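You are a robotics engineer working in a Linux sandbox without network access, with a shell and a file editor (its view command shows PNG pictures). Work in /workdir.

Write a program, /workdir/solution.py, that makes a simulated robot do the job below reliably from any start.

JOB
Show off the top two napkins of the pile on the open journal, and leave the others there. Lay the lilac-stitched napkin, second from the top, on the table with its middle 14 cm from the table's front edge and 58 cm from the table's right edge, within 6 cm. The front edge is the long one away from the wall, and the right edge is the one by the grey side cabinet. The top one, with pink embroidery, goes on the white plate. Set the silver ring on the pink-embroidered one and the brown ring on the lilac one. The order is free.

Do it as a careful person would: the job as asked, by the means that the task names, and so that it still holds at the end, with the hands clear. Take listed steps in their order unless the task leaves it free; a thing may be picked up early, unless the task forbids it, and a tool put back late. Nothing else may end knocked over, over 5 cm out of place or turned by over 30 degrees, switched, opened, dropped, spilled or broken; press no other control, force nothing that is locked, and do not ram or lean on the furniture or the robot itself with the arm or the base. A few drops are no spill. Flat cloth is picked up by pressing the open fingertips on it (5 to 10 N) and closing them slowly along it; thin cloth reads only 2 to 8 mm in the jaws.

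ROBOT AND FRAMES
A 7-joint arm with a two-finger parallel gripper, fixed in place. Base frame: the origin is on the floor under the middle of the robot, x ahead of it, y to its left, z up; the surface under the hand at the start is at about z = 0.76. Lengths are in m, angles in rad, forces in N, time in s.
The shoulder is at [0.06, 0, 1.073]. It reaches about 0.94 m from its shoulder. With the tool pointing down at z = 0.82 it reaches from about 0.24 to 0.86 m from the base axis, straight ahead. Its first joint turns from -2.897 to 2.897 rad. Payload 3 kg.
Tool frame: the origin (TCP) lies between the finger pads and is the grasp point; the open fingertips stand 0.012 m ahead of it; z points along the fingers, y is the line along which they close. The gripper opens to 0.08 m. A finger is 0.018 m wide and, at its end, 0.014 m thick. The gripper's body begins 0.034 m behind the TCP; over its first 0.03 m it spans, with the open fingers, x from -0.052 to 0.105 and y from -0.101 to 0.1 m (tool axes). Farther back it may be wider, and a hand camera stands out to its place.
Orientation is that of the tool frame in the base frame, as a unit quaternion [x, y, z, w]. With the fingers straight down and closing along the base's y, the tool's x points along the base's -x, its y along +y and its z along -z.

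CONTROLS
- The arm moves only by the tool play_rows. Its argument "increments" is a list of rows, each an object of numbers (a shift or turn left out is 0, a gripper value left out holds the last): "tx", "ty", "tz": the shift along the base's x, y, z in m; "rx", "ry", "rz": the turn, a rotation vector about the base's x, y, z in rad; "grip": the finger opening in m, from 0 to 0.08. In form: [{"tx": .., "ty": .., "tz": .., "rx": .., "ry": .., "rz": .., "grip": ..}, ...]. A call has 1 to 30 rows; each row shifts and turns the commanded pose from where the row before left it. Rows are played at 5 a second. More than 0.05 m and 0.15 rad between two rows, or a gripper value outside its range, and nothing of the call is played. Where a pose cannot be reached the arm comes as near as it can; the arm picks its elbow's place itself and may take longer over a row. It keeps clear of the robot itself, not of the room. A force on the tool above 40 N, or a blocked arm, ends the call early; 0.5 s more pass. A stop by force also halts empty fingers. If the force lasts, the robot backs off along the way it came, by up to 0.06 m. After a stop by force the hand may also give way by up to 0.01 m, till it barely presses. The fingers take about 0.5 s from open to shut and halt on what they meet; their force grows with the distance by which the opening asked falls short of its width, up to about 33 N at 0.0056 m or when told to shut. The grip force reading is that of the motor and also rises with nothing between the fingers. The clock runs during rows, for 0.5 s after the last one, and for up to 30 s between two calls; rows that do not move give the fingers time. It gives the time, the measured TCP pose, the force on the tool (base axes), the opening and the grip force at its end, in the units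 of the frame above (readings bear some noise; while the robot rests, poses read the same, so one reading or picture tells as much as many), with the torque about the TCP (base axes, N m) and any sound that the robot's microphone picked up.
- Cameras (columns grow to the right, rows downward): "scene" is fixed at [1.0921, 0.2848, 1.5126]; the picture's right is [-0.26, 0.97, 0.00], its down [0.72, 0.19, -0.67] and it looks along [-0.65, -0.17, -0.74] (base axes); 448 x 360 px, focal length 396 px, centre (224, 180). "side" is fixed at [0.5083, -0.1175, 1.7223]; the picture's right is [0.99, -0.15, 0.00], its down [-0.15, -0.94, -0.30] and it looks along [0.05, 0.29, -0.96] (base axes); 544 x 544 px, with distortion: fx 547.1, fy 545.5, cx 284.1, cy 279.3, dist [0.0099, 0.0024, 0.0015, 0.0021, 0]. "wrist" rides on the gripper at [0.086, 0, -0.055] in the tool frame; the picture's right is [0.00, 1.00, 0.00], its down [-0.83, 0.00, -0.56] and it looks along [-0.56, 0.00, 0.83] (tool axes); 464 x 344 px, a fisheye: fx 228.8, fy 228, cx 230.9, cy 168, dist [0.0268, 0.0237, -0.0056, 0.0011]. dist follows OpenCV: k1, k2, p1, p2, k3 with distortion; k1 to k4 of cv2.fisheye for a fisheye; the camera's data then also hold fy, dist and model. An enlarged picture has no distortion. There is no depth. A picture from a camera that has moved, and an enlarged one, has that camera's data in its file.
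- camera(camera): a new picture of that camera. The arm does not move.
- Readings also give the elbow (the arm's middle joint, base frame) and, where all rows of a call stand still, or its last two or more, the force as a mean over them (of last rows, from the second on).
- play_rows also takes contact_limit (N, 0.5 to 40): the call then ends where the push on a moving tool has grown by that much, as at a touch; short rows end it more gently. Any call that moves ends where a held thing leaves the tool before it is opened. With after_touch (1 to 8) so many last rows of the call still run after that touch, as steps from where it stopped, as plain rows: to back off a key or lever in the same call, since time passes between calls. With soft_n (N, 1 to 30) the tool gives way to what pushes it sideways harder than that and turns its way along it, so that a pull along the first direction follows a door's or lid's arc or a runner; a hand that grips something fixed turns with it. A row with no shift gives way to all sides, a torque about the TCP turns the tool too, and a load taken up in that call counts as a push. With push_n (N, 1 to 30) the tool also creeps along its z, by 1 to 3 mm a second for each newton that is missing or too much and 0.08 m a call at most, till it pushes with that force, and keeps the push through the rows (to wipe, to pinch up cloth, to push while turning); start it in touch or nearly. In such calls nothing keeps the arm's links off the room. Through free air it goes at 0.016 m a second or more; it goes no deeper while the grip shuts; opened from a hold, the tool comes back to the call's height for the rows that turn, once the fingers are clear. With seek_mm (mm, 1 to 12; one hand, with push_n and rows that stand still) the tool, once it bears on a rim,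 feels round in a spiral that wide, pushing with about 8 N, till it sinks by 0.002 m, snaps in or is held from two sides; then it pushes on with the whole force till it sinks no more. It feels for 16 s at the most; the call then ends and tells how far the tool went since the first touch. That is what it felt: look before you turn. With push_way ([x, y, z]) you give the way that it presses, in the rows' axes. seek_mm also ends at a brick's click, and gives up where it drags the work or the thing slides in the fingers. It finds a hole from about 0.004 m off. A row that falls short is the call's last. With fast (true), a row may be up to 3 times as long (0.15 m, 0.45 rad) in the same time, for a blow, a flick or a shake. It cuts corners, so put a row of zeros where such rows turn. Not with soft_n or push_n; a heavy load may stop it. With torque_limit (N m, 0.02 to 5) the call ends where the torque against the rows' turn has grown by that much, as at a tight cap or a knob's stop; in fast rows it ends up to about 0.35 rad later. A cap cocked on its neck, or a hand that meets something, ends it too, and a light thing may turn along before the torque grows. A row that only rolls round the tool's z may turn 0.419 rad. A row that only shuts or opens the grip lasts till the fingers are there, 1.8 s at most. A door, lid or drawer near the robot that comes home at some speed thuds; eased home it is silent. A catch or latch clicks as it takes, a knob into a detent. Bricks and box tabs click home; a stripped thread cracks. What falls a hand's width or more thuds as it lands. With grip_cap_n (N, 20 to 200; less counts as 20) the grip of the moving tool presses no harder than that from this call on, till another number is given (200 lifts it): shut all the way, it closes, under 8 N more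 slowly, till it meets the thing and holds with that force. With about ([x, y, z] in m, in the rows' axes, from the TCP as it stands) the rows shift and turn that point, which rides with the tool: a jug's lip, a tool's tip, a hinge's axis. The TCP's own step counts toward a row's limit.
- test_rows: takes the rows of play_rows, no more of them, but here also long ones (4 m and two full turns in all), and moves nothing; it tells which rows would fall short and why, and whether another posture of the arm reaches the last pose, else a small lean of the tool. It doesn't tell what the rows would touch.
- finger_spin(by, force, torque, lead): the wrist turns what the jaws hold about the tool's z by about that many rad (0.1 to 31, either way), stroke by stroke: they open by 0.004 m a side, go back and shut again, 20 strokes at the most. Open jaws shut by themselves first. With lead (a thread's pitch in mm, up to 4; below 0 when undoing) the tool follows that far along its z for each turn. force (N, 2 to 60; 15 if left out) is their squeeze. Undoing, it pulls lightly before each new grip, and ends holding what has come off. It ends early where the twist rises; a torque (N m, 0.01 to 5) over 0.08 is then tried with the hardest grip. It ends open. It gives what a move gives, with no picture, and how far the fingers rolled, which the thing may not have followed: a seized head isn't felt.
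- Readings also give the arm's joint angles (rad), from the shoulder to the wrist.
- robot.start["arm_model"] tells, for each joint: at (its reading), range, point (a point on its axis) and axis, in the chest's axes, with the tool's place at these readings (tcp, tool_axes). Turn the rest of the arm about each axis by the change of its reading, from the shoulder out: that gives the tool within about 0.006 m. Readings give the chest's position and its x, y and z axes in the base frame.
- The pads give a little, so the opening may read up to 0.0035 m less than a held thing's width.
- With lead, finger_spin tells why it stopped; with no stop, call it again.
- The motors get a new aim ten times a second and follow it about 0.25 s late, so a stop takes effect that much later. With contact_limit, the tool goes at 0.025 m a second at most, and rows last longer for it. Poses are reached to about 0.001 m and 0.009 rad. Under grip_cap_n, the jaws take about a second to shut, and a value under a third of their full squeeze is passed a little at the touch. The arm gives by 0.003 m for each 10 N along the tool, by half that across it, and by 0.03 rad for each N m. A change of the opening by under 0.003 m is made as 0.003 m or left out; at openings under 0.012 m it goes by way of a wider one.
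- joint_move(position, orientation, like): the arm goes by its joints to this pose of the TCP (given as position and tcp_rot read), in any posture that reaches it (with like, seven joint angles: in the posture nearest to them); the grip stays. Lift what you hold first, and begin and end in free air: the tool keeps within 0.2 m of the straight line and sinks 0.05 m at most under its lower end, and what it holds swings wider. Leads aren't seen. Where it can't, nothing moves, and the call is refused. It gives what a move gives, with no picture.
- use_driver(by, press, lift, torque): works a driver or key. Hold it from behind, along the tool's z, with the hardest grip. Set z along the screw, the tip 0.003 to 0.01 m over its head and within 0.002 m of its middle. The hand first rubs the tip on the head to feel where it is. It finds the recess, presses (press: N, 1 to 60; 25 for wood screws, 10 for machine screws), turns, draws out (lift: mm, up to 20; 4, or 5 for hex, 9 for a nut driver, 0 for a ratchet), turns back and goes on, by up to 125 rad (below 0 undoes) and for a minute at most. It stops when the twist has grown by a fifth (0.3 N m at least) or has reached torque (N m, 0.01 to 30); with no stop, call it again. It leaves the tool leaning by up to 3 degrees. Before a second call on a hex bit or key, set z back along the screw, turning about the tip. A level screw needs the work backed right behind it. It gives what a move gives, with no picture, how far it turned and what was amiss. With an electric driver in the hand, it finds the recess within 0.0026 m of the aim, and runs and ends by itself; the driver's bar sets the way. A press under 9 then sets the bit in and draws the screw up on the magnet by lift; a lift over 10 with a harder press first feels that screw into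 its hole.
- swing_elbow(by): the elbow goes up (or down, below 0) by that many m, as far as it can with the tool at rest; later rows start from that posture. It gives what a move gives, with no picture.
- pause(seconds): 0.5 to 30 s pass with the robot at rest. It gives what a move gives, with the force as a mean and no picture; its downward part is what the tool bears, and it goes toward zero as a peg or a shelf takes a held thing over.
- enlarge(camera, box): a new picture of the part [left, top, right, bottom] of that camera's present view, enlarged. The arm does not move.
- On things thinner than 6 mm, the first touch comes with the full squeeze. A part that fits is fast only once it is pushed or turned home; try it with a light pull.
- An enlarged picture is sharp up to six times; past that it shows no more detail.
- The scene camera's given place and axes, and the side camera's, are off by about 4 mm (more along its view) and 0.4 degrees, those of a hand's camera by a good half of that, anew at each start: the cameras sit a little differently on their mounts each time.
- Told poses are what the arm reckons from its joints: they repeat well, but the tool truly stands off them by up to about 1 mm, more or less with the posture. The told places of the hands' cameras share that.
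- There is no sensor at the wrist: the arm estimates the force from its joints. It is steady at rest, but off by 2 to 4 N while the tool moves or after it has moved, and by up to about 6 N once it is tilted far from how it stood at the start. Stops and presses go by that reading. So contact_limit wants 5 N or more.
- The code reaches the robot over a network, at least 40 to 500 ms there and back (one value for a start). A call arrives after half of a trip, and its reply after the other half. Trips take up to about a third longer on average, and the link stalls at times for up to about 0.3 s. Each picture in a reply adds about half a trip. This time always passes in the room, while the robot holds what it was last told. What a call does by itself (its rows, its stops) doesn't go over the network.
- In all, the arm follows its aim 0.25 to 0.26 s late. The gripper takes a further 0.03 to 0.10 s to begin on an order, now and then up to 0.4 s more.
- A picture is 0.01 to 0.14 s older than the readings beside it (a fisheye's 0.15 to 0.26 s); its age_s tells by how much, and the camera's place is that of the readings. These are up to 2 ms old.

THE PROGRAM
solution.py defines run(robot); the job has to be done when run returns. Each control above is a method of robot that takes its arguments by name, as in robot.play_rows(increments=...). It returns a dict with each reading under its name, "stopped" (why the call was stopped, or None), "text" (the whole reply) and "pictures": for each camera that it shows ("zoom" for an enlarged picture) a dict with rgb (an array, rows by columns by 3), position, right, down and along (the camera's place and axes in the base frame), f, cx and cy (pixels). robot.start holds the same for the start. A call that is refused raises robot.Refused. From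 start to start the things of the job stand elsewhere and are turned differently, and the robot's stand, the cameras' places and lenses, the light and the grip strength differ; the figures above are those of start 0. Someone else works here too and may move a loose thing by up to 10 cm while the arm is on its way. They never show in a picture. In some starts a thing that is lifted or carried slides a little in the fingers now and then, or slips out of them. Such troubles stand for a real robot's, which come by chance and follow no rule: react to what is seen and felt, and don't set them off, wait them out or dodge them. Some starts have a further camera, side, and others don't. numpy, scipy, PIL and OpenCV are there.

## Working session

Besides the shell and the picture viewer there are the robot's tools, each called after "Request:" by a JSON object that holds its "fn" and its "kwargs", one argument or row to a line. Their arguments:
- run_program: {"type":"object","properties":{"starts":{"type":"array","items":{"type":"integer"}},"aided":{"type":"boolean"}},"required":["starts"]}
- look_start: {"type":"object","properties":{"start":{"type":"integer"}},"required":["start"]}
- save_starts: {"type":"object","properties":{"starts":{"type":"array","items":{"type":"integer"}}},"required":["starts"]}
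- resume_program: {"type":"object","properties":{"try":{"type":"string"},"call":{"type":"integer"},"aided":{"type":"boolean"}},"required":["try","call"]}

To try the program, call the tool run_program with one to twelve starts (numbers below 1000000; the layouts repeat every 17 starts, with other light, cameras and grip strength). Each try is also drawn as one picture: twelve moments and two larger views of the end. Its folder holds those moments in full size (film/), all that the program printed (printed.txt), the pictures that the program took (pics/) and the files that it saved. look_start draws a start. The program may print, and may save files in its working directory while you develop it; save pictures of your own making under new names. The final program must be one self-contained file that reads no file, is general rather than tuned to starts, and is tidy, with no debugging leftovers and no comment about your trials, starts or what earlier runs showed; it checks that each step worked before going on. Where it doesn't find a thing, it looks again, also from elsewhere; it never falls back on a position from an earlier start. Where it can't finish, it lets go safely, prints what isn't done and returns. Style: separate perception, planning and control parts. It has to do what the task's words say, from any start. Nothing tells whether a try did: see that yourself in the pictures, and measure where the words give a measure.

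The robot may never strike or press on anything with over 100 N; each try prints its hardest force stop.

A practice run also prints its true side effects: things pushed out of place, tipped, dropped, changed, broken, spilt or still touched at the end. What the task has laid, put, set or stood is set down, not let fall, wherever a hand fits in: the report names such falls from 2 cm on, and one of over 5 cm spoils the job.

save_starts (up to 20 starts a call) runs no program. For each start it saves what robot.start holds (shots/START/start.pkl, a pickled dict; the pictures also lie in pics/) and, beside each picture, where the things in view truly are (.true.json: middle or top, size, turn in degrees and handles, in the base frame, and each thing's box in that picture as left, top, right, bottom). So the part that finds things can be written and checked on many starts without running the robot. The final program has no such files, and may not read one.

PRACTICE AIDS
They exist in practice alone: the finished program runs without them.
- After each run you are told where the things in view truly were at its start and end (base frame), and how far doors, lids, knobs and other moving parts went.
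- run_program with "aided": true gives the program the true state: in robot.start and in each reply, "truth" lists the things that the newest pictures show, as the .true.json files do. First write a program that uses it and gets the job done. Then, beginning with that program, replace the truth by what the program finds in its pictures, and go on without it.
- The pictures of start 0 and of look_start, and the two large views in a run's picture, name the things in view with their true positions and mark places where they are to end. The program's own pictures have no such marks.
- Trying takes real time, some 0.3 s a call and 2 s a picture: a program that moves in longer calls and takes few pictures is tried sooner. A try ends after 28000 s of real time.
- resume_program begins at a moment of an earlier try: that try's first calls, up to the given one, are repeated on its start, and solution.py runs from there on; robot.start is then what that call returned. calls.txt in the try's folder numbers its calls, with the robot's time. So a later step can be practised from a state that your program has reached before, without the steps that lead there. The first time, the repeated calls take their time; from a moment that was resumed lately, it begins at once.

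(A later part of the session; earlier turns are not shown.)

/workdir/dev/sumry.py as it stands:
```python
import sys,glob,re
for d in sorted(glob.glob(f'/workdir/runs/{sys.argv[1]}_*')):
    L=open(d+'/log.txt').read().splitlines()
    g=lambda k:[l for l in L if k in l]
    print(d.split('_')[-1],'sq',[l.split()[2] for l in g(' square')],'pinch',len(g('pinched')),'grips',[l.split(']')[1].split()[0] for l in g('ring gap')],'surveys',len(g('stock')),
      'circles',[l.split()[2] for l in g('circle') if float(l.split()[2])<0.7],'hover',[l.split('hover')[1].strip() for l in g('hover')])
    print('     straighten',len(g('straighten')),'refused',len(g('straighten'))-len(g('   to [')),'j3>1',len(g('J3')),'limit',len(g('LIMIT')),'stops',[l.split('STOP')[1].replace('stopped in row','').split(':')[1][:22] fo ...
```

```bash
cd /workdir && python3 dev/sumry.py 017 | head -150; wc -l dev/p_*.py
```

```text
start214 sq ['0.89', '0.83', '0.87'] pinch 2 grips ['0.0449', '0.0442', '0.0442'] surveys 1 circles [] hover ['[ 1.2 -0.8]', '[1.6 0. ]']
     straighten 3 refused 0 j3>1 0 limit 0 stops []
start215 sq ['0.95', '0.85'] pinch 2 grips ['0.0449', '0.0449'] surveys 1 circles [] hover ['[-1.6 -0.4]', '[-1.2  0.4]']
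     straighten 2 refused 0 j3>1 0 limit 0 stops []
start216 sq ['0.97', '0.84'] pinch 2 grips ['0.0447', '0.045'] surveys 1 circles [] hover ['[-2.  -0.4]', '[-1.2  0.8]']
     straighten 4 refused 0 j3>1 0 limit 0 stops []
start217 sq ['0.96', '0.81', '0.85'] pinch 2 grips ['0.0447', '0.045', '0.0452', '0.0452'] surveys 1 circles ['0.69', '0.67', '0.67'] hover ['[-1.6 -2. ]', '[-2.  -0.8]']
     straighten 3 refused 0 j3>1 0 limit 0 stops [' the force on the tool', ' the held thing left t']
start218 sq ['0.93', '0.86'] pinch 2 grips ['0.045', '0.0452'] surveys 1 circles ['0.68', '0.65'] hover ['[0. 0.]', '[0.8 0.4]']
     straighten 2 refused 0 j3>1 0 limit 0 stops []
start219 sq ['0.96', '0.8'] pinch 2 grips ['0.0454', '0.0445'] surveys 1 circles [] hover ['[-1.6 -0.4]', '[-1.2  0.4]']
     straighten 3 refused 0 j3>1 0 limit 0 stops []
start220 sq ['0.92', '0.88', '0.92'] pinch 2 grips ['0.0448', '0.0458', '0.0458'] surveys 1 circles ['0.66'] hover ['[0.4 0. ]', '[1.2 0.4]']
     straighten 2 refused 0 j3>1 0 limit 0 stops []
  154 dev/p_ctl.py
   15 dev/p_dev.py
   55 dev/p_head.py
  347 dev/p_job.py
  326 dev/p_per.py
  166 dev/p_plan.py
 1063 total
```

```bash
cd /workdir && cat dev/p_head.py dev/p_per.py
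```

```text
"""Lay the pink napkin on the plate and the lilac one on the table, and set a ring on each.

Everything is found with the wrist camera. The file has four parts: perception (pictures to
places), planning (places to grasps and paths), control (paths to robot calls) and the job.
Lengths are in m and angles in rad, in the base frame.
"""
from contextlib import suppress
from dataclasses import dataclass, replace

import cv2
import numpy as np
from scipy import ndimage
from scipy.spatial.transform import Rotation, Slerp

TABLE_Z = 0.76
PAGE_Z = TABLE_Z + 0.023
BARE_DEPTH = 0.33  # of the free strip along the table's front; the journal lies behind it
PLATE_RADIUS, PLATE_HEIGHT, PLATE_FLOOR = 0.0965, 0.017, 0.005
RING_RADIUS, RING_HEIGHT = 0.023, 0.028
NAPKIN_SIDE, NAPKIN_THICKNESS = 0.122, 0.004
NAPKIN_RADIUS = NAPKIN_SIDE / np.sqrt(2)

RING_FOR = {"pink": "silver", "lilac": "brown"}
LEFT_ON_PILE = ("blue", "green", "yellow")
LILAC_FROM_FRONT, LILAC_FROM_RIGHT = 0.14, 0.58

SHOULDER = np.array([0.06, 0.0])
REACH = 0.82


def unit(angle):
    return np.array([np.cos(angle), np.sin(angle)])


def heading(vector):
    return float(np.arctan2(vector[1], vector[0]))


def distance(a, b):
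    return float(np.hypot(a[0] - b[0], a[1] - b[1]))


def wrap(angle):
    return (angle + np.pi) % (2 * np.pi) - np.pi


def distinct(places, spacing):
    """The places in their order, without the unknown ones and those close to an earlier one."""
    kept = []
    for xy in places:
        if xy is not None and all(distance(xy, other) > spacing for other in kept):
            kept.append(xy)
    return kept


# ------------------------------------------------------------------------------- perception

def in_camera(picture, points):
    """Points in the camera's axes, and as angles off its axis (to the right, downward)."""
    local = (points - picture["position"]) @ np.array([picture[k] for k in ("right", "down", "along")]).T
    radial = np.linalg.norm(local[..., :2], axis=-1, keepdims=True) + 1e-9
    return local, local[..., :2] / radial * np.arctan2(radial, local[..., 2:])


def project(picture, points):
    """Pixel (column, row) of points in a wrist picture or an enlarged one."""
    local, angles = in_camera(picture, points)
    if picture.get("model") == "fisheye":
        square = np.sum(angles ** 2, axis=-1, keepdims=True)
        plane = angles * np.polyval([*picture["dist"][::-1], 1.0], square)
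    else:
        plane = local[..., :2] / np.maximum(local[..., 2:], 1e-6)
    return plane * [picture["f"], picture.get("fy", picture["f"])] + [picture["cx"], picture["cy"]]


def clear_of_hand(picture, points):
    """Whether the wrist camera sees these points past the open fingers and the gripper's body."""
    right, down = np.moveaxis(in_camera(picture, points)[1], -1, 0)
    return (np.hypot(right, down) < 1.02) & ((down < 0.21) | ((np.abs(right) < 0.27) & (down < 0.6)))


class TopView:
    """A square of the level plane at height z, redrawn from a picture as seen from above.

    The first index of its layers runs along x, the second along y.
    Colours are logarithms, so that their differences depend neither on exposure nor on colour cast.
    """

    def __init__(self, picture, centre, half, step, z):
        self.centre, self.step = np.asarray(centre, float), step
        self.middle = round(half / step)
        self.xy = self.centre + step * (np.moveaxis(np.indices((2 * self.middle + 1,) * 2), 0, -1) - self.middle)
        points = np.dstack([self.xy, np.full(self.xy.shape[:2], z)])
        pixels = project(picture, points).astype(np.float32)
        size = np.array(picture["rgb"].shape[1::-1])
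        self.seen = clear_of_hand(picture, points) & np.all((pixels > 0) & (pixels < size - 1), axis=-1)
        rgb = cv2.remap(picture["rgb"].astype(np.float32), pixels, None, cv2.INTER_LINEAR)
        self.colour = np.log(rgb + 4)
        self.light = np.log(rgb.mean(axis=2) + 4)
        self.warmth = self.colour[..., 0] - self.colour[..., 2]

    def sample(self, layer, xy):
        index = (np.asarray(xy) - self.centre) / self.step + self.middle
        return ndimage.map_coordinates(layer.astype(np.float32), np.moveaxis(index, -1, 0), order=1)

    def within(self, xy, radius):
        return np.linalg.norm(self.xy - xy, axis=-1) < radius

    def blur(self, layer, sigma):
        return cv2.GaussianBlur(layer.astype(np.float32), (0, 0), sigma / self.step)

    def disc(self, radius):
        size = 2 * round(radius / self.step) + 1
        return cv2.getStructuringElement(cv2.MORPH_ELLIPSE, (size, size))

    def slopes(self, sigma, weak):
        """Direction of rising light: unit vectors, shorter where it rises by under `weak` per m."""
        slope = np.array(np.gradient(self.blur(self.light, sigma), self.step))
        inner = cv2.erode(self.seen.astype(np.uint8), self.disc(2 * sigma + self.step))
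        return (slope * inner / np.hypot(np.linalg.norm(slope, axis=0), weak)).astype(np.float32)

    def peaks(self, layer, least, spacing):
        """(value, xy) of the layer's local maxima over `least`, the highest first."""
        layer, found = layer.copy(), []
        while layer.max() > least:
            index = np.unravel_index(layer.argmax(), layer.shape)
            found.append((float(layer[index]), self.xy[index]))
            layer[self.within(self.xy[index], spacing)] = least
        return found


def circle(radius):
    """Points on a circle about the origin."""
    return radius * unit(np.linspace(0, 2 * np.pi, 180, endpoint=False)).T


def edges_from(corner, diagonal, start, end):
    """Points on the two edges that leave a square's corner, and the inward direction at each."""
    run = np.linspace(start, end, 40)[:, None]
    one, other = unit(diagonal - np.pi / 4), unit(diagonal + np.pi / 4)
    return corner + np.vstack([run * one, run * other]), np.repeat([other, one], len(run), axis=0)


def outline_match(view, slopes, points, directions):
    """For each cell, how well (-1 to 1) the light rises in these directions at these points about it."""
    cells = np.round(points / view.step).astype(int)
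    reach = np.abs(cells).max()
    kernels = np.zeros((2 * reach + 1, 2 * reach + 1, 2), np.float32)
    np.add.at(kernels, tuple((cells + reach).T), directions / len(points))
    return sum(cv2.filter2D(slopes[k], -1, kernels[..., k], borderType=cv2.BORDER_CONSTANT) for k in range(2))


@dataclass
class Table:
    corner: np.ndarray  # where the front edge and the right edge meet
    turn: float         # the direction from the front edge toward the wall

    def point(self, from_front, from_right):
        return self.corner + from_front * unit(self.turn) + from_right * unit(self.turn + np.pi / 2)

    def edge_distances(self, xy):
        """How far inside the front edge and the right edge points lie."""
        return (xy - self.corner) @ unit(self.turn), (xy - self.corner) @ unit(self.turn + np.pi / 2)

    def holds(self, xy):
        """Whether points lie on the table and within the arm's reach."""
        from_front, from_right = self.edge_distances(xy)
        return (from_front > 0) & (from_right > 0) & (np.linalg.norm(xy - SHOULDER, axis=-1) < REACH)

    def is_bare(self, xy):
        return self.holds(xy) and self.edge_distances(xy)[0] < BARE_DEPTH


def find_table(pictures):
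    """The table's front and right edges, as the lines where the lighter, warmer floor begins."""
    views = [TopView(picture, SHOULDER, 0.9, 0.005, TABLE_Z) for picture in pictures]
    ahead, aside = np.arange(0.05, 0.85, 0.005), np.arange(-0.8, 0.8, 0.005)

    def turned(layer, turn):
        grid = ahead[:, None, None] * unit(turn) + aside[None, :, None] * unit(turn + np.pi / 2)
        return views[0].sample(layer, SHOULDER + grid)

    def drop(layer):
        return layer[:-4] - layer[4:]

    def front_edge(turn):
        clarity = np.minimum(drop(turned(warmth, turn)), drop(turned(light, turn))) / 0.2
        length = np.convolve(np.nansum(np.clip(clarity, 0, 1), axis=1) * 0.005, [0.25, 0.5, 0.25], "same")
        return length.max(), length.argmax() + 2, turn

    warmth = np.fmax.reduce([np.where(v.seen, v.blur(v.warmth, 0.004), np.nan) for v in views])
    light = np.fmax.reduce([np.where(v.seen, v.light, np.nan) for v in views])
    turn = max(front_edge(t) for t in np.radians(np.arange(-100, 100, 2.0)))[2]
    length, row, turn = max(front_edge(turn + t) for t in np.radians(np.arange(-2, 2, 0.25)))
    if length < 0.4:
        return None
    layer = turned(warmth, turn)
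    on_edge = layer[row - 2] - layer[row + 2] > 0.12
    between = np.median((layer[row - 2] + layer[row + 2])[on_edge]) / 2
    strip = layer[row + 4:row + 50]
    floor_run = np.cumsum(np.mean(strip > between, axis=0) - 0.12 * np.mean(np.isfinite(strip), axis=0))
    if floor_run.max() < 5:
        return None
    corner = SHOULDER + ahead[row] * unit(turn) + aside[floor_run.argmax()] * unit(turn + np.pi / 2)
    return Table(corner, turn)


def find_plate(picture, near, half):
    """(score, middle) of the light disc of the plate's size, or None."""
    step = 0.001 if half < 0.2 else 0.003
    view = TopView(picture, near, half + PLATE_RADIUS, step, TABLE_Z + PLATE_HEIGHT)
    match = outline_match(view, view.slopes(0.003, 40), circle(PLATE_RADIUS), circle(-1))
    found = view.peaks(match, 0.5, PLATE_RADIUS)
    return found[0] if found else None


@dataclass
class Ring:
    score: float
    xy: np.ndarray
    kind: str  # "silver", "brown", or None where the colour is unclear


def find_rings(picture, near, half, foot):
    """Upright rings, the clearest first, found by their round rims.

    A rim is lighter than the table and darker than a napkin, so its edges count either way round.
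    Its colour tells the kind only against the dark table.
    """
    step, sigma = (0.0006, 0.0007) if half < 0.2 else (0.0015, 0.001)
    view = TopView(picture, near, half + RING_RADIUS, step, foot + RING_HEIGHT)
    slopes = view.slopes(sigma, 25)
    doubled = (slopes[0] + 1j * slopes[1]) ** 2

    def rim_match(*insets):
        rim = np.vstack([circle(RING_RADIUS - inset) for inset in insets])
        return outline_match(view, [doubled.real, doubled.imag], rim, unit(2 * np.arctan2(*rim.T[::-1])).T)

    rings = []
    for score, xy in view.peaks(np.maximum(rim_match(0, 0.002), rim_match(0, 0.003, 0.004)), 0.52, 0.035):
        outside = xy + circle(RING_RADIUS + 0.012)
        shine, warmth = (np.median(view.sample(layer, xy + circle(RING_RADIUS - 0.0015)) - view.sample(layer, outside))
                         for layer in (view.light, view.warmth))
        kind = "brown" if warmth > 0.12 else "silver" if -0.14 < warmth < 0.08 and shine > -0.6 else None
        rings.append(Ring(score, xy, kind))
        if half < 0.2: note("   circle", round(score, 2), xy.round(3), kind, np.round([shine, warmth], 2))  # DEV
    return rings


def find_white_patches(pictures, table):
    """Places on the table where something white and of a napkin's size lies, the lightest first."""
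    patches = []
    for picture in pictures:
        view = TopView(picture, SHOULDER, REACH + 0.05, 0.004, PAGE_Z)
        on_table = view.seen & table.holds(view.xy)
        if on_table.mean() > 0.02:
            light = np.where(view.seen, view.light - np.percentile(view.light[on_table], 25), 0)
            patches += view.peaks(cv2.erode(light, view.disc(0.03)) * on_table, 0.6, 0.12)
    return distinct((xy for _, xy in sorted(patches, key=lambda patch: -patch[0])), 0.12)


STITCH_HUES = {"pink": 0.3, "lilac": 1.25, "blue": 2.3, "green": -2.2, "yellow": -1.2}
LEAST_STITCH_AREA = {"pink": 150e-6, "lilac": 55e-6, "blue": 55e-6, "green": 55e-6, "yellow": 55e-6}


class ClothView(TopView):
    """A close top view of white cloth, with the places of the stitches of each colour."""

    def __init__(self, picture, centre, z):
        super().__init__(picture, centre, 0.17, 0.0008, z)
        self.white = np.log(cv2.medianBlur(np.uint8((np.exp(self.light) - 3.5) * self.seen), 61).max() + 4.0)
        plain = cv2.medianBlur(np.uint8(np.exp(self.colour) - 3.5), 21)
        contrast = self.blur(self.colour, 0.0008) - self.blur(np.log(plain + 4.0), 0.003)
        red, green, blue = np.moveaxis(contrast, -1, 0)
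        tint = (red - green) + 1j * (blue - green)
        on_white = self.seen & (self.blur(self.light, 0.003) > self.white - 0.3)
        on_white = cv2.erode(np.uint8(on_white), self.disc(0.004)) > 0
        grain = np.median(np.abs(tint[on_white])) if on_white.any() else 0.0
        tinted = on_white & (np.abs(tint) > max(0.022, 4 * grain)) & (contrast.mean(axis=2) < -0.01)
        self.stitches = {colour: self.xy[tinted & (np.abs(wrap(np.angle(tint) - hue)) < 0.42)]
                         for colour, hue in STITCH_HUES.items()}

    def embroidery(self, colour):
        """The middle of the densest embroidery of this colour, or None where there is too little."""
        points = self.stitches[colour]
        seeds = points[::max(1, len(points) // 60)]
        cluster = max((points[np.linalg.norm(points - seed, axis=1) < 0.06] for seed in seeds), key=len, default=[])
        if len(cluster) * self.step ** 2 < LEAST_STITCH_AREA[colour]:
            return None
        return cluster.mean(axis=0)


@dataclass
class Napkin:
    middle: np.ndarray
    corners: list  # those by which it can be taken
    piled: bool    # whether it lies on the other napkins


def find_napkin(view, colour, table):
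    """The napkin with stitches of this colour, or None."""
    embroidery = view.embroidery(colour)
    if embroidery is None:
        return None
    others = [xy for xy in map(view.embroidery, LEFT_ON_PILE) if xy is not None and not table.is_bare(xy)]
    if any(distance(xy, embroidery) < 0.17 for xy in others):
        return find_piled_napkin(view, embroidery)
    return find_lone_napkin(view, embroidery, largest=3.0)


def find_plain_napkin(view):
    """A napkin in the middle of the view whose stitches are hidden, or None."""
    napkin = find_lone_napkin(view, view.centre, largest=1.5)
    embroideries = [xy for xy in map(view.embroidery, STITCH_HUES) if xy is not None]
    return napkin if napkin and all(distance(xy, napkin.middle) > NAPKIN_RADIUS for xy in embroideries) else None


def find_lone_napkin(view, inside, largest):
    """The white patch at `inside`, of at most `largest` times a napkin's area, or None.

    It is outlined against the dark table, or failing that at the shade that best parts it from the plate.
    """
    light = view.blur(view.light, 0.001) * view.seen

    def patch(darker):
        white = cv2.morphologyEx(np.uint8(light > view.white - darker), cv2.MORPH_CLOSE, view.disc(0.003))
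        white = cv2.morphologyEx(np.uint8(ndimage.binary_fill_holes(white)), cv2.MORPH_OPEN, view.disc(0.007))
        labels = ndimage.label(white)[0]
        near = labels[view.within(inside, 0.04) & (labels > 0)]
        if len(near) == 0:
            return 0.0, None
        hull = cv2.convexHull(np.float32(view.xy[labels == np.bincount(near).argmax()] * 1000))
        return cv2.contourArea(hull) / (1000 * NAPKIN_SIDE) ** 2, hull

    area, hull = patch(0.7)
    if area > 1.4:
        area, hull = min(map(patch, np.arange(0.1, 0.36, 0.025)), key=lambda found: abs(found[0] - 0.97))
    note("   patch", round(area, 2))  # DEV
    if not 0.3 < area < largest:
        return None
    moments = cv2.moments(hull)
    middle = np.array([moments["m10"], moments["m01"]]) / moments["m00"] / 1000
    outline = sorted(hull[:, 0] / 1000, key=lambda xy: -distance(xy, middle))
    return Napkin(middle, distinct(outline, 0.07)[:4], piled=False)


def find_piled_napkin(view, embroidery):
    """The top napkin, as the square about its embroidery whose edges all show against their shadows.

    It can be taken only by the corner that has the least cloth beside it.
    """
    slopes, near = view.slopes(0.0015, 8), view.within(embroidery, 0.06)

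    def fit(turn):
        diagonals = turn + np.pi / 2 * np.arange(4)
        corners = -NAPKIN_RADIUS * unit(diagonals).T
        halves = [edges_from(*pair, 0.004, NAPKIN_SIDE / 2) for pair in zip(corners, diagonals)]
        match = outline_match(view, slopes, *map(np.vstack, zip(*halves))) * near
        middle = view.xy.reshape(-1, 2)[match.argmax()]
        return match.max(), turn, middle, middle + corners

    turn = max(map(fit, np.radians(np.arange(0, 90, 3.0))), key=lambda f: f[0])[1]
    score, turn, middle, corners = max(map(fit, turn + np.radians(np.arange(-2, 2.1, 0.5))), key=lambda f: f[0])
    if score < 0.4:
        return None
    offsets = view.xy - middle
    outside = np.abs(offsets @ np.array([unit(turn + np.pi / 4), unit(turn - np.pi / 4)]).T).max(axis=-1)
    beside = view.seen & (outside > NAPKIN_SIDE / 2 + 0.005)
    cloth = np.clip((view.light - view.white + 0.25) / 0.15, 0, 1)
    crowding = [np.mean(np.where(view.seen, cloth * beside, 1)[view.within(c, 0.05)]) for c in corners]
    note("square", round(float(score), 2), np.round(crowding, 2))  # DEV
    return Napkin(middle, [corners[np.argmin(crowding)]], piled=True)


def find_corner(picture, near, diagonal):
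    """Exactly where a napkin's corner lies on the page, given the direction of its diagonal, or None."""
    view = TopView(picture, near, 0.06, 0.0004, PAGE_Z + 0.002)
    match = outline_match(view, view.slopes(0.0008, 60), *edges_from(np.zeros(2), diagonal, 0.004, 0.03))
    found = view.peaks(match * view.within(near, 0.015), 0.3, 0.03)
    note("corner", found and round(found[0][0], 2))  # DEV
    return found[0][1] if found else None
```

```bash
cd /workdir && cat dev/p_plan.py dev/p_ctl.py dev/p_dev.py dev/build.py
```

```text
# --------------------------------------------------------------------------------- planning

FINGERTIP = 0.012          # how far the fingertips stand ahead of the TCP
FULL_OPENING = 0.08
CORNER_BITE = 0.019        # a small bite holds all layers of a napkin and misses the one below
CORNER_OPENING = 0.06      # both fingertips land on the page, one on each side of the corner
NAPKIN_CARRY_Z = PAGE_Z + 0.18
RING_GRIP_LOW = 0.019      # height of the TCP over a ring's foot
RING_GRIP_HIGH = 0.024     # the same where the fingertips have to stay clear of cloth


@dataclass
class Pose:
    xy: np.ndarray
    z: float
    yaw: float          # the direction in which the wrist camera looks
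    pitch: float = 0.0  # above 0 the fingers lean toward the camera's side


@dataclass
class Pinch:
    pose: Pose
    body: float  # how far ahead of the fingers, along the yaw, the napkin's middle lies


def azimuth(xy):
    return heading(xy - SHOULDER)


def within_wrist_range(yaw, xy):
    """The same yaw, counted so that it lies in the range that the last joint has at this place."""
    return azimuth(xy) + 0.9 + wrap(yaw - azimuth(xy) - 0.9)


def lean_limits(xy):
    """The least and the most lean of the fingers toward the base with which the arm reaches xy."""
    radius = distance(xy, SHOULDER)
    return (0.325 - radius) / 0.21, (0.78 - radius) / 0.21


def missing_lean(xy, lean):
    return float(np.clip(lean, *lean_limits(xy)) - lean)


def reachable_attitude(xy, rotation):
    """The rotation, leaned just enough for the arm to reach xy."""
    outward = unit(azimuth(xy))
    lean = -np.arcsin(rotation.apply([0, 0, 1])[:2] @ outward)
    return Rotation.from_rotvec(np.array([-outward[1], outward[0], 0]) * missing_lean(xy, lean)) * rotation


def path(position, rotation, goal, step, around_base):
    """Shifts and turns, one for each row, that lead from a measured pose to `goal`."""
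    start_yaw = within_wrist_range(heading(rotation.apply([-1, 0, 0])), position[:2])
    start_tilt = Rotation.from_euler("z", -start_yaw) * rotation
    tilt = Slerp([0, 1], Rotation.concatenate([start_tilt, Rotation.from_euler("y", np.pi + goal.pitch)]))
    ends = np.array([[*position, start_yaw], [*goal.xy, goal.z, within_wrist_range(goal.yaw, goal.xy)]])
    if around_base:
        ends[:, :2] = [[distance(xy, SHOULDER), azimuth(xy)] for xy in ends[:, :2]]
    count = max(1, int(np.linalg.norm([*goal.xy, goal.z] - position) / step))
    while True:
        places, attitudes = [position], [rotation]
        for share in np.arange(1, count + 1) / count:
            a, b, z, yaw = ends[0] + share * (ends[1] - ends[0])
            xy = SHOULDER + a * unit(b) if around_base else np.array([a, b])
            places.append([*xy, z])
            attitudes.append(reachable_attitude(xy, Rotation.from_euler("z", yaw) * tilt(share)))
        shifts = np.diff(places, axis=0)
        turns = np.array([(b * a.inv()).as_rotvec() for a, b in zip(attitudes, attitudes[1:])])
        if np.linalg.norm(shifts, axis=1).max() <= step and np.linalg.norm(turns, axis=1).max() <= 0.14:
            return np.hstack([shifts, turns])
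        count += 1


def survey_pose(direction, radius):
    return Pose(SHOULDER + radius * unit(direction), 1.18, direction, 0.2)


def look_pose(xy, z=0.95, turn=0.0):
    """A pose from which the wrist camera sees the surroundings of xy from above."""
    radius = np.clip(distance(xy, SHOULDER), 0.28, 0.74)
    return Pose(SHOULDER + radius * unit(azimuth(xy)), z, azimuth(xy) + turn, 0.1)


def choose_corner(napkin, plate):
    """The corner to take: one that is off the plate's rim and well within reach."""
    def cost(xy):
        from_rim = 1.0 if plate is None else abs(distance(xy, plate) - 0.9 * PLATE_RADIUS)
        return abs(missing_lean(xy, 0)) - min(from_rim, 0.04) - 0.2 * distance(xy, napkin.middle)

    return min(napkin.corners, key=cost)


def corner_pinch(corner, diagonal):
    """A pinch across the tip of a napkin's corner."""
    pose = Pose(corner + CORNER_BITE * unit(diagonal), PAGE_Z + FINGERTIP, diagonal)
    return Pinch(pose, NAPKIN_RADIUS - CORNER_BITE)


def lay_poses(target, surface, pinch):
    """Hover, first touch of the hanging cloth and release: the hand draws the napkin out flat."""
    def awkwardness(yaw):
        return 20 * abs(missing_lean(target - pinch.body * unit(yaw), 0)) + yaw - azimuth(target)

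    yaw = min(azimuth(target) + np.arange(0, np.pi, 0.1), key=awkwardness)
    end = target - 0.9 * pinch.body * unit(yaw)
    start = end + 1.65 * pinch.body * unit(yaw)
    return [Pose(start, NAPKIN_CARRY_Z, yaw), Pose(start, TABLE_Z + 0.15, yaw),
            Pose(end, TABLE_Z + 0.045, yaw), Pose(end, surface + FINGERTIP + 0.003, yaw)]


@dataclass
class Obstacle:
    xy: np.ndarray
    radius: float
    top: float


def clearance(points, obstacles):
    return min((distance(xy, o.xy) - o.radius for xy in points for o in obstacles), default=1.0)


def ring_pitch(*places):
    """One pitch for a whole carry, so that the ring arrives upright."""
    return max(abs(missing_lean(xy, 0)) for xy in places)


def ring_yaw(xy, pitch, obstacles):
    """The yaw at which the hand reaches xy at this pitch and the open fingers have most room."""
    def cost(turn):
        across = 0.047 * unit(azimuth(xy) + turn + np.pi / 2)
        room = min(0.035, clearance([xy + across, xy - across], obstacles))
        return abs(missing_lean(xy, pitch * np.cos(turn))) - room + 0.003 * abs(turn)

    return azimuth(xy) + min(np.radians(np.arange(-90, 181, 10)), key=cost)


def ring_grasp(xy, foot, pitch, obstacles):
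    height = RING_GRIP_LOW if foot == TABLE_Z else RING_GRIP_HIGH
    return Pose(xy, foot + height, ring_yaw(xy, pitch, obstacles), pitch)


def ring_delivery(grasp, foot, goal, obstacles):
    """The pose over `goal`, just so high that the ring clears everything on the straight way there."""
    way = np.linspace(grasp.xy, goal, 20)
    carried_foot = max([foot + 0.022] + [o.top + 0.012 for o in obstacles if clearance(way, [o]) < 0.07])
    beside_goal = [o for o in obstacles if distance(o.xy, goal) > o.radius]
    return Pose(goal, grasp.z + carried_foot - foot, ring_yaw(goal, grasp.pitch, beside_goal), grasp.pitch)


def lilac_target(table, plate):
    """The place asked for, shifted within its tolerance where the plate crowds it."""
    goal = table.point(LILAC_FROM_FRONT, LILAC_FROM_RIGHT)
    if plate is None:
        return goal
    overlap = PLATE_RADIUS + NAPKIN_RADIUS + 0.01 - distance(goal, plate)
    return goal + np.clip(overlap, 0, 0.035) * unit(heading(goal - plate))


def parking_place(table, ring, obstacles):
    """The nearest free place for a ring along the table's front."""
    places = [table.point(u, v) for u in np.arange(0.08, 0.21, 0.02) for v in np.arange(0.1, 1.1, 0.02)]
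    free = [xy for xy in places if 0.34 < distance(xy, SHOULDER) < 0.72 and clearance([xy], obstacles) > 0.08]
    return min(free, key=lambda xy: distance(xy, ring), default=None)


# ---------------------------------------------------------------------------------- control

CLEAR_Z = TABLE_Z + 0.13  # from here up the hand passes over everything on the table
SWING_Z = TABLE_Z + 0.18  # from here up there is room to change the arm's posture


class Arm:
    def __init__(self, robot):
        self.robot, self.reading = robot, robot.start

    @property
    def position(self):
        return np.array(self.reading["position"])

    @property
    def rotation(self):
        return Rotation.from_quat(self.reading["tcp_rot"])

    @property
    def yaw(self):
        return heading(self.rotation.apply([-1, 0, 0]))

    @property
    def gap(self):
        return self.reading["finger_gap"]

    def holds_cloth(self):
        return 0.0007 < self.gap < 0.02

    def holds_ring(self):
        return 0.02 < self.gap < 2 * RING_RADIUS + 0.004

    def play(self, rows, **options):
        """Play any number of rows, and tell whether they ran to their end."""
        for first in range(0, len(rows), 30):
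            self.reading = self.robot.play_rows(increments=rows[first:first + 30], **options)
            trace(self.reading)  # DEV
            if self.reading["stopped"]:
                return False
        return True

    def follow(self, steps, grip=None, **options):
        rows = [dict(zip(("tx", "ty", "tz", "rx", "ry", "rz"), map(float, step))) for step in steps]
        if grip is not None:
            rows[0]["grip"] = grip
        return self.play(rows, **options)

    def move(self, pose, step=0.045, around_base=False, **options):
        """Go to a pose, and tell whether the hand got there."""
        steps = path(self.position, self.rotation, pose, step, around_base)
        return self.follow(steps, **options) and np.linalg.norm([*pose.xy, pose.z] - self.position) < 0.008

    def move_vertically(self, z, step=0.045, **options):
        rise = z - self.position[2]
        count = int(abs(rise) / step) + 1
        return self.follow([[0, 0, rise / count]] * count, **options)

    def feel_down(self, z, step=0.004, **options):
        """Go down to z, and tell whether the hand touched something on the way."""
        return not self.move_vertically(z, step, contact_limit=5, **options)

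    def travel(self, pose):
        """Bring the empty hand to a pose, by a way above the things on the table."""
        if self.position[2] < CLEAR_Z - 0.01:
            self.move_vertically(CLEAR_Z)
        above = replace(pose, z=max(pose.z, CLEAR_Z))
        if not self.move(above, around_base=True, grip=FULL_OPENING):
            self.move_vertically(max(self.position[2], SWING_Z + 0.05))
            self.straighten()
            self.move(above, around_base=True)
        if pose.z < above.z:
            self.move(pose, step=0.03)
        elif pose.z >= SWING_Z:
            self.straighten()

    def straighten(self):
        """Bring the elbow back on top where it has drifted aside, which keeps the joints from their ends."""
        joints, xy = self.reading["joint angles"], self.position[:2]
        if abs(joints[2]) > 0.4:
            like = [azimuth(xy), 0.0, 0.0, joints[3], 0.0, joints[5], azimuth(xy) - within_wrist_range(self.yaw, xy)]
            with suppress(self.robot.Refused):
                note("straighten", np.round(joints, 2))  # DEV
                self.reading = self.robot.joint_move(
                    position=self.reading["position"], orientation=self.reading["tcp_rot"], like=like)
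                note("        to", np.round(self.reading["joint angles"], 2), self.reading["time_s"], self.reading["stopped"])  # DEV

    def grip(self, opening):
        self.play([{"grip": opening}])

    def release(self, opening):
        """Open gently and rise clear."""
        if self.gap < opening - 0.012:
            self.play([{"grip": float(width)} for width in np.linspace(self.gap + 0.01, opening, 3)] + [{}])
        self.move_vertically(self.position[2] + 0.04, step=0.02)

    def pinch(self, opening):
        """Press the open fingertips down, close them slowly, and tell whether they hold cloth."""
        if not self.feel_down(TABLE_Z + FINGERTIP - 0.008, grip=opening):
            return False
        for _ in range(10):  # a stop by force ends a call, and the closing goes on from there
            closing = [{"grip": float(width)} for width in np.linspace(self.gap, 0, max(2, round(self.gap / 0.005) + 1))[1:]]
            if self.play([{}] * 4 + closing + [{}] * 2, push_n=6):
                break
        self.grip(0.0)
        note("pinched", self.position.round(4), self.gap, self.reading["finger_force"])  # DEV
        return self.holds_cloth()

    def withdraw(self):
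        """Set down whatever is still held, and lift the open hand clear."""
        if self.holds_ring() or self.holds_cloth():
            self.feel_down(TABLE_Z + FINGERTIP + 0.003)
            self.release(0.07)
        self.move_vertically(max(self.position[2], CLEAR_Z + 0.15), grip=FULL_OPENING)


class Camera:
    """The wrist camera, with the error of its mount taken out once that is known."""

    def __init__(self, robot, arm):
        self.robot, self.arm = robot, arm
        self.mount_error = None

    def corrected(self, picture):
        picture = {**picture, **{k: np.array(picture[k], float) for k in ("position", "right", "down", "along")}}
        if self.mount_error is not None:
            picture["position"] += self.arm.rotation.apply(self.mount_error)
        return picture

    def picture(self):
        self.arm.play([{}])
        return self.corrected(self.robot.camera(camera="wrist")["pictures"]["wrist"])

    def enlarged(self, xy, z, radius):
        whole = self.picture()
        outline = xy + circle(radius)
        pixels = project(whole, np.c_[outline, np.full(len(outline), z)])
        size = np.array(whole["rgb"].shape[1::-1])
        low = np.clip(pixels.min(axis=0), 0, size - 60)
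        high = np.clip(pixels.max(axis=0), low + 60, size)
        reply = self.robot.enlarge(camera="wrist", box=[int(v) for v in (*low, *high)])
        return self.corrected(reply["pictures"]["zoom"])

    def calibrate(self, sightings):
        """Take the mount's error from two (place, tool rotation) sightings of a point; return its true place."""
        (first, first_rotation), (second, second_rotation) = sightings
        turned = (first_rotation.as_matrix() - second_rotation.as_matrix())[:2, :2]
        error = np.linalg.solve(turned, second - first)
        note("mount", (error * 1000).round(1))  # DEV
        if np.linalg.norm(error) > 0.01:
            return None
        self.mount_error = np.append(error, 0.0)
        return second + second_rotation.apply(self.mount_error)[:2]


LOG = []
def note(*a):
    LOG.append(f"{trace.t:6.1f} " + ' '.join(map(str, a)).replace('array', '').replace('np.float64', '')); open('log.txt', 'w').write('\n'.join(LOG) + '\n')
def trace(r):
    trace.t = r['time_s']
    j = np.array(r['joint angles']); m = np.minimum(j - [-2.862, -1.728, -2.862, 0.105, -2.862, -0.576, -3.648], [2.862, 1.728, 2.862, 3.037, 2.862, 3.124, 2.077] - j)
    m[3] += 0.3; trace.j3 = max(trace.j3, abs(j[2]))
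    if abs(j[2]) > 1.0: note('   J3', j.round(2), r['position'])
    if m.min() < 0.3: note('   LIMIT', j, r['position'])
    t = [l for l in r['text'].split('\n') if 'reach' in l or 'stopped' in l]
    if t and 'as much as was asked' not in t[0]: note('   STOP', t[0][:200], r['position'], r['finger_gap'])
trace.t = trace.j3 = 0
np.set_printoptions(precision=4, suppress=True)
import sys
s=''.join(open(f'/workdir/dev/p_{k}.py').read() for k in ('head','per','plan','ctl','job'))
if 'final' in sys.argv: s=''.join(l for l in s.splitlines(True) if not l.rstrip().endswith('# DEV'))
else:
    s+=open('/workdir/dev/p_dev.py').read()
    for a in sys.argv[1:]: s+='\n'+open(f'/workdir/dev/{a}').read()
open('/workdir/solution.py','w').write(s); compile(s,'solution.py','exec'); print(len(s.splitlines()),'lines')
```

```bash
cd /workdir && cat dev/p_job.py
```

```text
# -------------------------------------------------------------------------------------- job

ATTEMPTS = 10
WELL_IN_VIEW = 0.06  # a thing farther from the middle of a close picture is looked at again


class Unfinished(Exception):
    """A step that cannot be completed."""


class Scene:
    """Where things were last seen or let go, and the looking that keeps this up to date."""

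    def __init__(self, arm, camera):
        self.arm, self.camera = arm, camera
        self.table = self.plate = self.pile = None
        self.rings, self.napkins = {}, {}
        self.ring_sightings, self.white_patches = [], []

    def floor_at(self, xy):
        """About how high the table, the plate or the journal is at xy."""
        if self.plate is not None and distance(xy, self.plate) < PLATE_RADIUS:
            return TABLE_Z + PLATE_FLOOR
        return TABLE_Z if self.table.edge_distances(xy)[0] < BARE_DEPTH else PAGE_Z

    def foot_at(self, xy):
        """About how high a ring stands at xy."""
        on_cloth = any(distance(xy, middle) < NAPKIN_RADIUS + RING_RADIUS for middle in self.napkins.values())
        return self.floor_at(xy) + NAPKIN_THICKNESS * on_cloth

    def obstacles(self, without):
        things = {kind: Obstacle(xy, RING_RADIUS, self.foot_at(xy) + RING_HEIGHT) for kind, xy in self.rings.items()}
        things.update({colour: Obstacle(xy, NAPKIN_RADIUS, self.floor_at(xy) + 0.02)
                       for colour, xy in self.napkins.items()})
        if self.plate is not None:
            things["plate"] = Obstacle(self.plate, PLATE_RADIUS, TABLE_Z + PLATE_HEIGHT)
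        return [thing for name, thing in things.items() if name != without]

    def survey(self):
        """Look over the table from high up, and from further places while something is missing."""
        directions = np.radians([-30, 10, 50, 90])
        if azimuth(self.arm.position[:2]) > directions.mean():
            directions = directions[::-1]
        rounds = [[survey_pose(d, 0.4) for d in directions],
                  [survey_pose(d, 0.6) for d in np.radians([110, 70, 30, -10, -50, -90])]]
        pictures = []
        for poses in rounds:
            for pose in poses:
                self.arm.travel(pose)
                pictures.append(self.camera.picture())
            self.table = self.table or find_table(pictures)
            if self.table and self.take_stock(pictures):
                return
        if not self.table:
            raise Unfinished("the table's edges were not found")

    def take_stock(self, pictures):
        """Note where the survey's pictures show things, and tell whether they show them all."""
        plates = [find_plate(picture, SHOULDER, REACH) for picture in pictures]
        plates = [plate for plate in plates if plate and self.table.holds(plate[1])]
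        if plates:
            self.plate = max(plates, key=lambda plate: plate[0])[1]
        rings = [ring for picture in pictures for ring in find_rings(picture, SHOULDER, REACH, TABLE_Z)]
        self.ring_sightings = sorted((r for r in rings if self.table.is_bare(r.xy)), key=lambda r: -r.score)
        for ring in self.ring_sightings:
            if ring.kind:
                self.rings.setdefault(ring.kind, ring.xy)
        self.white_patches = find_white_patches(pictures, self.table)
        note("stock", self.table, self.plate, self.rings)  # DEV
        return bool(plates and self.white_patches) and len(self.rings) == len(RING_FOR)

    def look_around(self, likely_places):
        """Bring the camera over each likely place: from above, then from the side, then after a new survey."""
        for survey_first in (False, True):
            if survey_first:
                self.survey()
            for z, turn in ((0.95, 0.0), (1.03, 1.5)):
                for xy in distinct(likely_places(), 0.05)[:5]:
                    self.arm.travel(look_pose(xy, z, turn))
                    yield xy

    def close_picture(self, xy):
        return self.camera.enlarged(xy, self.foot_at(xy) + 0.005, 0.15)

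    def note_rings(self, picture, centre):
        """Note and return the places of the rings that a close picture shows.

        A ring seen from straight above on the dark table is told by its colour, any other by where the rings were.
        """
        def doubt(ring, kind):
            if ring.kind and distance(ring.xy, centre) < WELL_IN_VIEW and self.foot_at(ring.xy) == TABLE_Z:
                return 0.0 if ring.kind == kind else np.inf
            return distance(ring.xy, self.rings[kind]) if kind in self.rings else np.inf

        rings = [ring for ring in find_rings(picture, centre, 0.15, self.foot_at(centre)) if self.table.is_bare(ring.xy)]
        pairs = [(doubt(ring, kind), index, kind) for index, ring in enumerate(rings) for kind in RING_FOR.values()]
        named = {}
        for size, index, kind in sorted(pairs):
            if size < 0.15 and kind not in named and index not in named.values():
                named[kind] = index
        seen = {kind: rings[index].xy for kind, index in named.items()}
        self.rings.update(seen)
        note("rings", centre.round(3), {k: v.round(3) for k, v in seen.items()})  # DEV
        return seen

    def locate_plate(self):
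        for _ in self.look_around(lambda: [self.plate]):
            if self.note_plate():
                return
        raise Unfinished("the plate was not found")

    def note_plate(self):
        """Look for the plate from where the hand is, and tell whether it shows."""
        found = find_plate(self.camera.picture(), self.plate, 0.15)
        note("plate", found)  # DEV
        if found:
            self.plate = found[1]
        return bool(found)

    def locate_ring(self, kind):
        def likely_places():
            return [self.rings.get(kind)] + [r.xy for r in sorted(self.ring_sightings, key=lambda r: r.kind != kind)]

        for xy in self.look_around(likely_places):
            seen = self.note_rings(self.close_picture(xy), xy)
            if kind in seen and distance(seen[kind], xy) > WELL_IN_VIEW:
                self.arm.travel(look_pose(seen[kind]))
                seen = self.note_rings(self.close_picture(seen[kind]), seen[kind])
            if kind in seen:
                return seen[kind]
        raise Unfinished(f"the {kind} ring was not found")

    def locate_napkin(self, colour):
        """A napkin, and the rings that show beside it or on it."""
        def look_at(xy):
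            picture = self.close_picture(xy)
            view = ClothView(picture, xy, self.floor_at(xy) + 0.006)
            napkin = find_napkin(view, colour, self.table)
            laid_here = colour in self.napkins and distance(xy, self.napkins[colour]) < 0.1 and self.table.is_bare(xy)
            return napkin or (find_plain_napkin(view) if laid_here else None), picture

        for xy in self.look_around(lambda: [self.napkins.get(colour), self.pile, *self.white_patches]):
            napkin, picture = look_at(xy)
            if napkin and distance(napkin.middle, xy) > WELL_IN_VIEW:
                self.arm.travel(look_pose(napkin.middle))
                napkin, picture = look_at(napkin.middle)
            note("napkin", colour, xy.round(3), napkin)  # DEV
            if napkin:
                self.napkins[colour] = napkin.middle
                self.pile = napkin.middle if napkin.piled else self.pile
                return napkin, self.note_rings(picture, napkin.middle)
        raise Unfinished(f"the {colour} napkin was not found")

    def locate_corner(self, corner, diagonal):
        """Measure a piled napkin's corner from almost straight above it; None where it does not show.

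        The first time it is measured from two sides, which gives the error of the camera's mount.
        """
        calibrating = self.camera.mount_error is None
        sightings = []
        for yaw in (diagonal + np.pi / 2, diagonal) if calibrating else (diagonal,):
            self.arm.travel(Pose(corner + 0.055 * unit(yaw), CLEAR_Z, yaw))
            corner = find_corner(self.camera.enlarged(corner, PAGE_Z, 0.05), corner, diagonal)
            if corner is None:
                return None
            sightings.append((corner, self.arm.rotation))
        return self.camera.calibrate(sightings) if calibrating else corner

    def check_pile(self):
        missing = set(LEFT_ON_PILE)
        for xy in self.look_around(lambda: [self.pile]):
            view = ClothView(self.close_picture(xy), xy, PAGE_Z + 0.006)
            note("pile", {k: round(len(p) * .64) for k, p in view.stitches.items()})  # DEV
            missing = {colour for colour in missing if view.embroidery(colour) is None}
            if not missing:
                return
        raise Unfinished(f"not seen on the pile: {', '.join(sorted(missing))}")


class Job:
    def __init__(self, robot):
        self.arm = Arm(robot)
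        self.camera = Camera(robot, self.arm)
        self.scene = Scene(self.arm, self.camera)
        self.rings_set = set()

    def set_place(self, colour):
        """Do the next step that a look shows to be needed, till the napkin lies in place under its ring.

        Cloth can cling to a ring that has been set on it, so such a ring is not lifted again.
        """
        kind = RING_FOR[colour]
        for _ in range(ATTEMPTS):
            napkin, rings = self.scene.locate_napkin(colour)
            offset = np.inf if napkin.piled else self.offset(colour, napkin)
            from_middle = distance(rings[kind], napkin.middle) if kind in rings else np.inf
            if kind in self.rings_set and from_middle < NAPKIN_SIDE / 2 + 0.005:
                if offset > 0.06:
                    raise Unfinished(f"the {colour} napkin lies {offset * 100:.0f} cm from its place")
                return
            if offset > 0.042:
                if not self.clear_ring_away(colour, napkin):
                    self.lay_napkin(colour, napkin)
            else:
                self.move_ring(kind, napkin.middle)
                self.rings_set.add(kind)
        raise Unfinished(f"the {colour} napkin does not lie in its place under the {kind} ring")

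    def offset(self, colour, napkin):
        """How far a napkin lies from its place."""
        if colour == "lilac":
            return distance(napkin.middle, self.scene.table.point(LILAC_FROM_FRONT, LILAC_FROM_RIGHT))
        self.scene.locate_plate()
        return distance(napkin.middle, self.scene.plate)

    def napkin_target(self, colour):
        return self.scene.plate if colour == "pink" else lilac_target(self.scene.table, self.scene.plate)

    def clear_ring_away(self, colour, napkin):
        """Put aside a ring that stands on a napkin or where it is to go; tell whether there was one."""
        if colour == "pink":
            self.scene.locate_plate()
        target = self.napkin_target(colour)
        self.arm.travel(look_pose(target))
        self.scene.note_rings(self.scene.close_picture(target), target)
        needed = [Obstacle(xy, NAPKIN_RADIUS, TABLE_Z) for xy in (target, napkin.middle)]
        for kind, xy in self.scene.rings.items():
            if clearance([xy], needed) < RING_RADIUS + 0.02:
                aside = parking_place(self.scene.table, xy, self.scene.obstacles(kind) + needed)
                if aside is None:
                    raise Unfinished(f"the {kind} ring is in the way of the {colour} napkin")
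                self.move_ring(kind, aside)
                return True
        return False

    # Napkins

    def lay_napkin(self, colour, napkin):
        pinch = self.reach_for_corner(napkin)
        if pinch and self.arm.pinch(CORNER_OPENING):
            self.carry_napkin(colour, pinch)
            self.scene.napkins[colour] = self.arm.position[:2] + pinch.body * unit(self.arm.yaw)
        self.arm.release(0.055)

    def reach_for_corner(self, napkin):
        """Bring the fingers over a corner of the napkin, and return the pinch; None where the corner is not there."""
        corner = choose_corner(napkin, self.scene.plate)
        diagonal = heading(napkin.middle - corner)
        if napkin.piled:
            corner = self.scene.locate_corner(corner, diagonal)
            if corner is None:
                return None
        pinch = corner_pinch(corner, diagonal)
        self.arm.travel(replace(pinch.pose, z=pinch.pose.z + 0.025))
        if not napkin.piled:
            return pinch
        seen = find_corner(self.camera.picture(), corner, diagonal)
        note("corner at", corner.round(4), "hover", seen if seen is None else ((seen - corner) * 1000).round(1))  # DEV
        return pinch if seen is not None and distance(seen, corner) < 0.007 else None

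    def carry_napkin(self, colour, pinch):
        """Peel the pinched napkin up, take it to its place and lay it out; stop where it is lost."""
        def go(pose, **options):
            return self.arm.move(pose, **options) and self.arm.holds_cloth()

        def poses():
            return lay_poses(self.napkin_target(colour), TABLE_Z + PLATE_HEIGHT * (colour == "pink"), pinch)

        ahead = pinch.body * unit(pinch.pose.yaw)
        if (go(replace(pinch.pose, xy=pinch.pose.xy + 0.3 * ahead, z=pinch.pose.z + 0.07), step=0.015)
                and go(replace(pinch.pose, xy=pinch.pose.xy + 0.8 * ahead, z=NAPKIN_CARRY_Z), step=0.02)
                and go(poses()[0], step=0.035, around_base=True)):
            if colour == "pink":
                self.scene.note_plate()
            _, first_touch, drawn_out, _ = poses()
            if go(first_touch, step=0.02):
                go(drawn_out, step=0.015)
        if self.arm.holds_cloth():
            self.arm.feel_down(poses()[-1].z)

    # Rings

    def move_ring(self, kind, goal):
        """Carry a ring to `goal`, finding and taking it anew where it has been moved or has slipped out."""
        before = None
        for _ in range(ATTEMPTS):
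            xy = self.scene.locate_ring(kind)
            if distance(xy, goal) < 0.025:
                return
            unmoved, before = before is not None and distance(xy, before) < 0.005, xy
            foot, obstacles = self.scene.foot_at(xy), self.scene.obstacles(kind)
            grasp = ring_grasp(xy, foot, ring_pitch(xy, goal), obstacles)
            self.arm.travel(replace(grasp, z=foot + RING_HEIGHT + FINGERTIP + 0.014))
            if not (unmoved or self.ring_is_under_hand(xy, foot)):
                continue
            arrived = self.take_ring(grasp) and self.carry_ring(kind, ring_delivery(grasp, foot, goal, obstacles))
            self.arm.release(0.07)
            if arrived:
                return
        raise Unfinished(f"the {kind} ring could not be moved")

    def ring_is_under_hand(self, xy, foot):
        return any(distance(ring.xy, xy) < 0.012 for ring in find_rings(self.camera.picture(), xy, 0.05, foot))

    def take_ring(self, grasp):
        """Lower the open fingers round a ring, shut them, and tell whether they hold it."""
        if self.arm.feel_down(grasp.z):
            if self.arm.position[2] > grasp.z + 0.012:
                return False
            self.arm.move_vertically(self.arm.position[2] + 0.003)
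        self.arm.grip(0.0)
        note("ring gap", self.arm.position.round(4), self.arm.gap, self.arm.reading["finger_force"])  # DEV
        return self.arm.holds_ring()

    def carry_ring(self, kind, above):
        """Carry the held ring low to a pose and set it down; tell whether it stayed in the fingers."""
        arrived = (self.arm.move_vertically(above.z, step=0.015) and self.arm.holds_ring()
                   and self.arm.move(above, step=0.025))
        if not arrived:
            self.arm.grip(0.0)  # lets the fingers settle on whatever is left in them
        if self.arm.holds_ring():
            self.arm.feel_down(TABLE_Z + RING_GRIP_LOW - 0.004, step=0.0012)
        note("ring down", self.arm.position.round(4), self.arm.gap, self.arm.reading["contact_force"])  # DEV
        self.scene.rings[kind] = self.arm.position[:2]
        return arrived and self.arm.holds_ring()


def run(robot):
    job = Job(robot)

    def attempt(step, *arguments):
        try:
            step(*arguments)
            return True
        except (Unfinished, robot.Refused) as reason:
            print("Not done:", reason)
            job.arm.withdraw()
            return False

    if attempt(job.scene.survey):
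        pink_done = attempt(job.set_place, "pink")
        lilac_done = attempt(job.set_place, "lilac")
        if pink_done and attempt(job.set_place, "pink") and attempt(job.scene.check_pile) and lilac_done:
            print("Done: both napkins lie in their places under their rings.")
    job.arm.withdraw()
```

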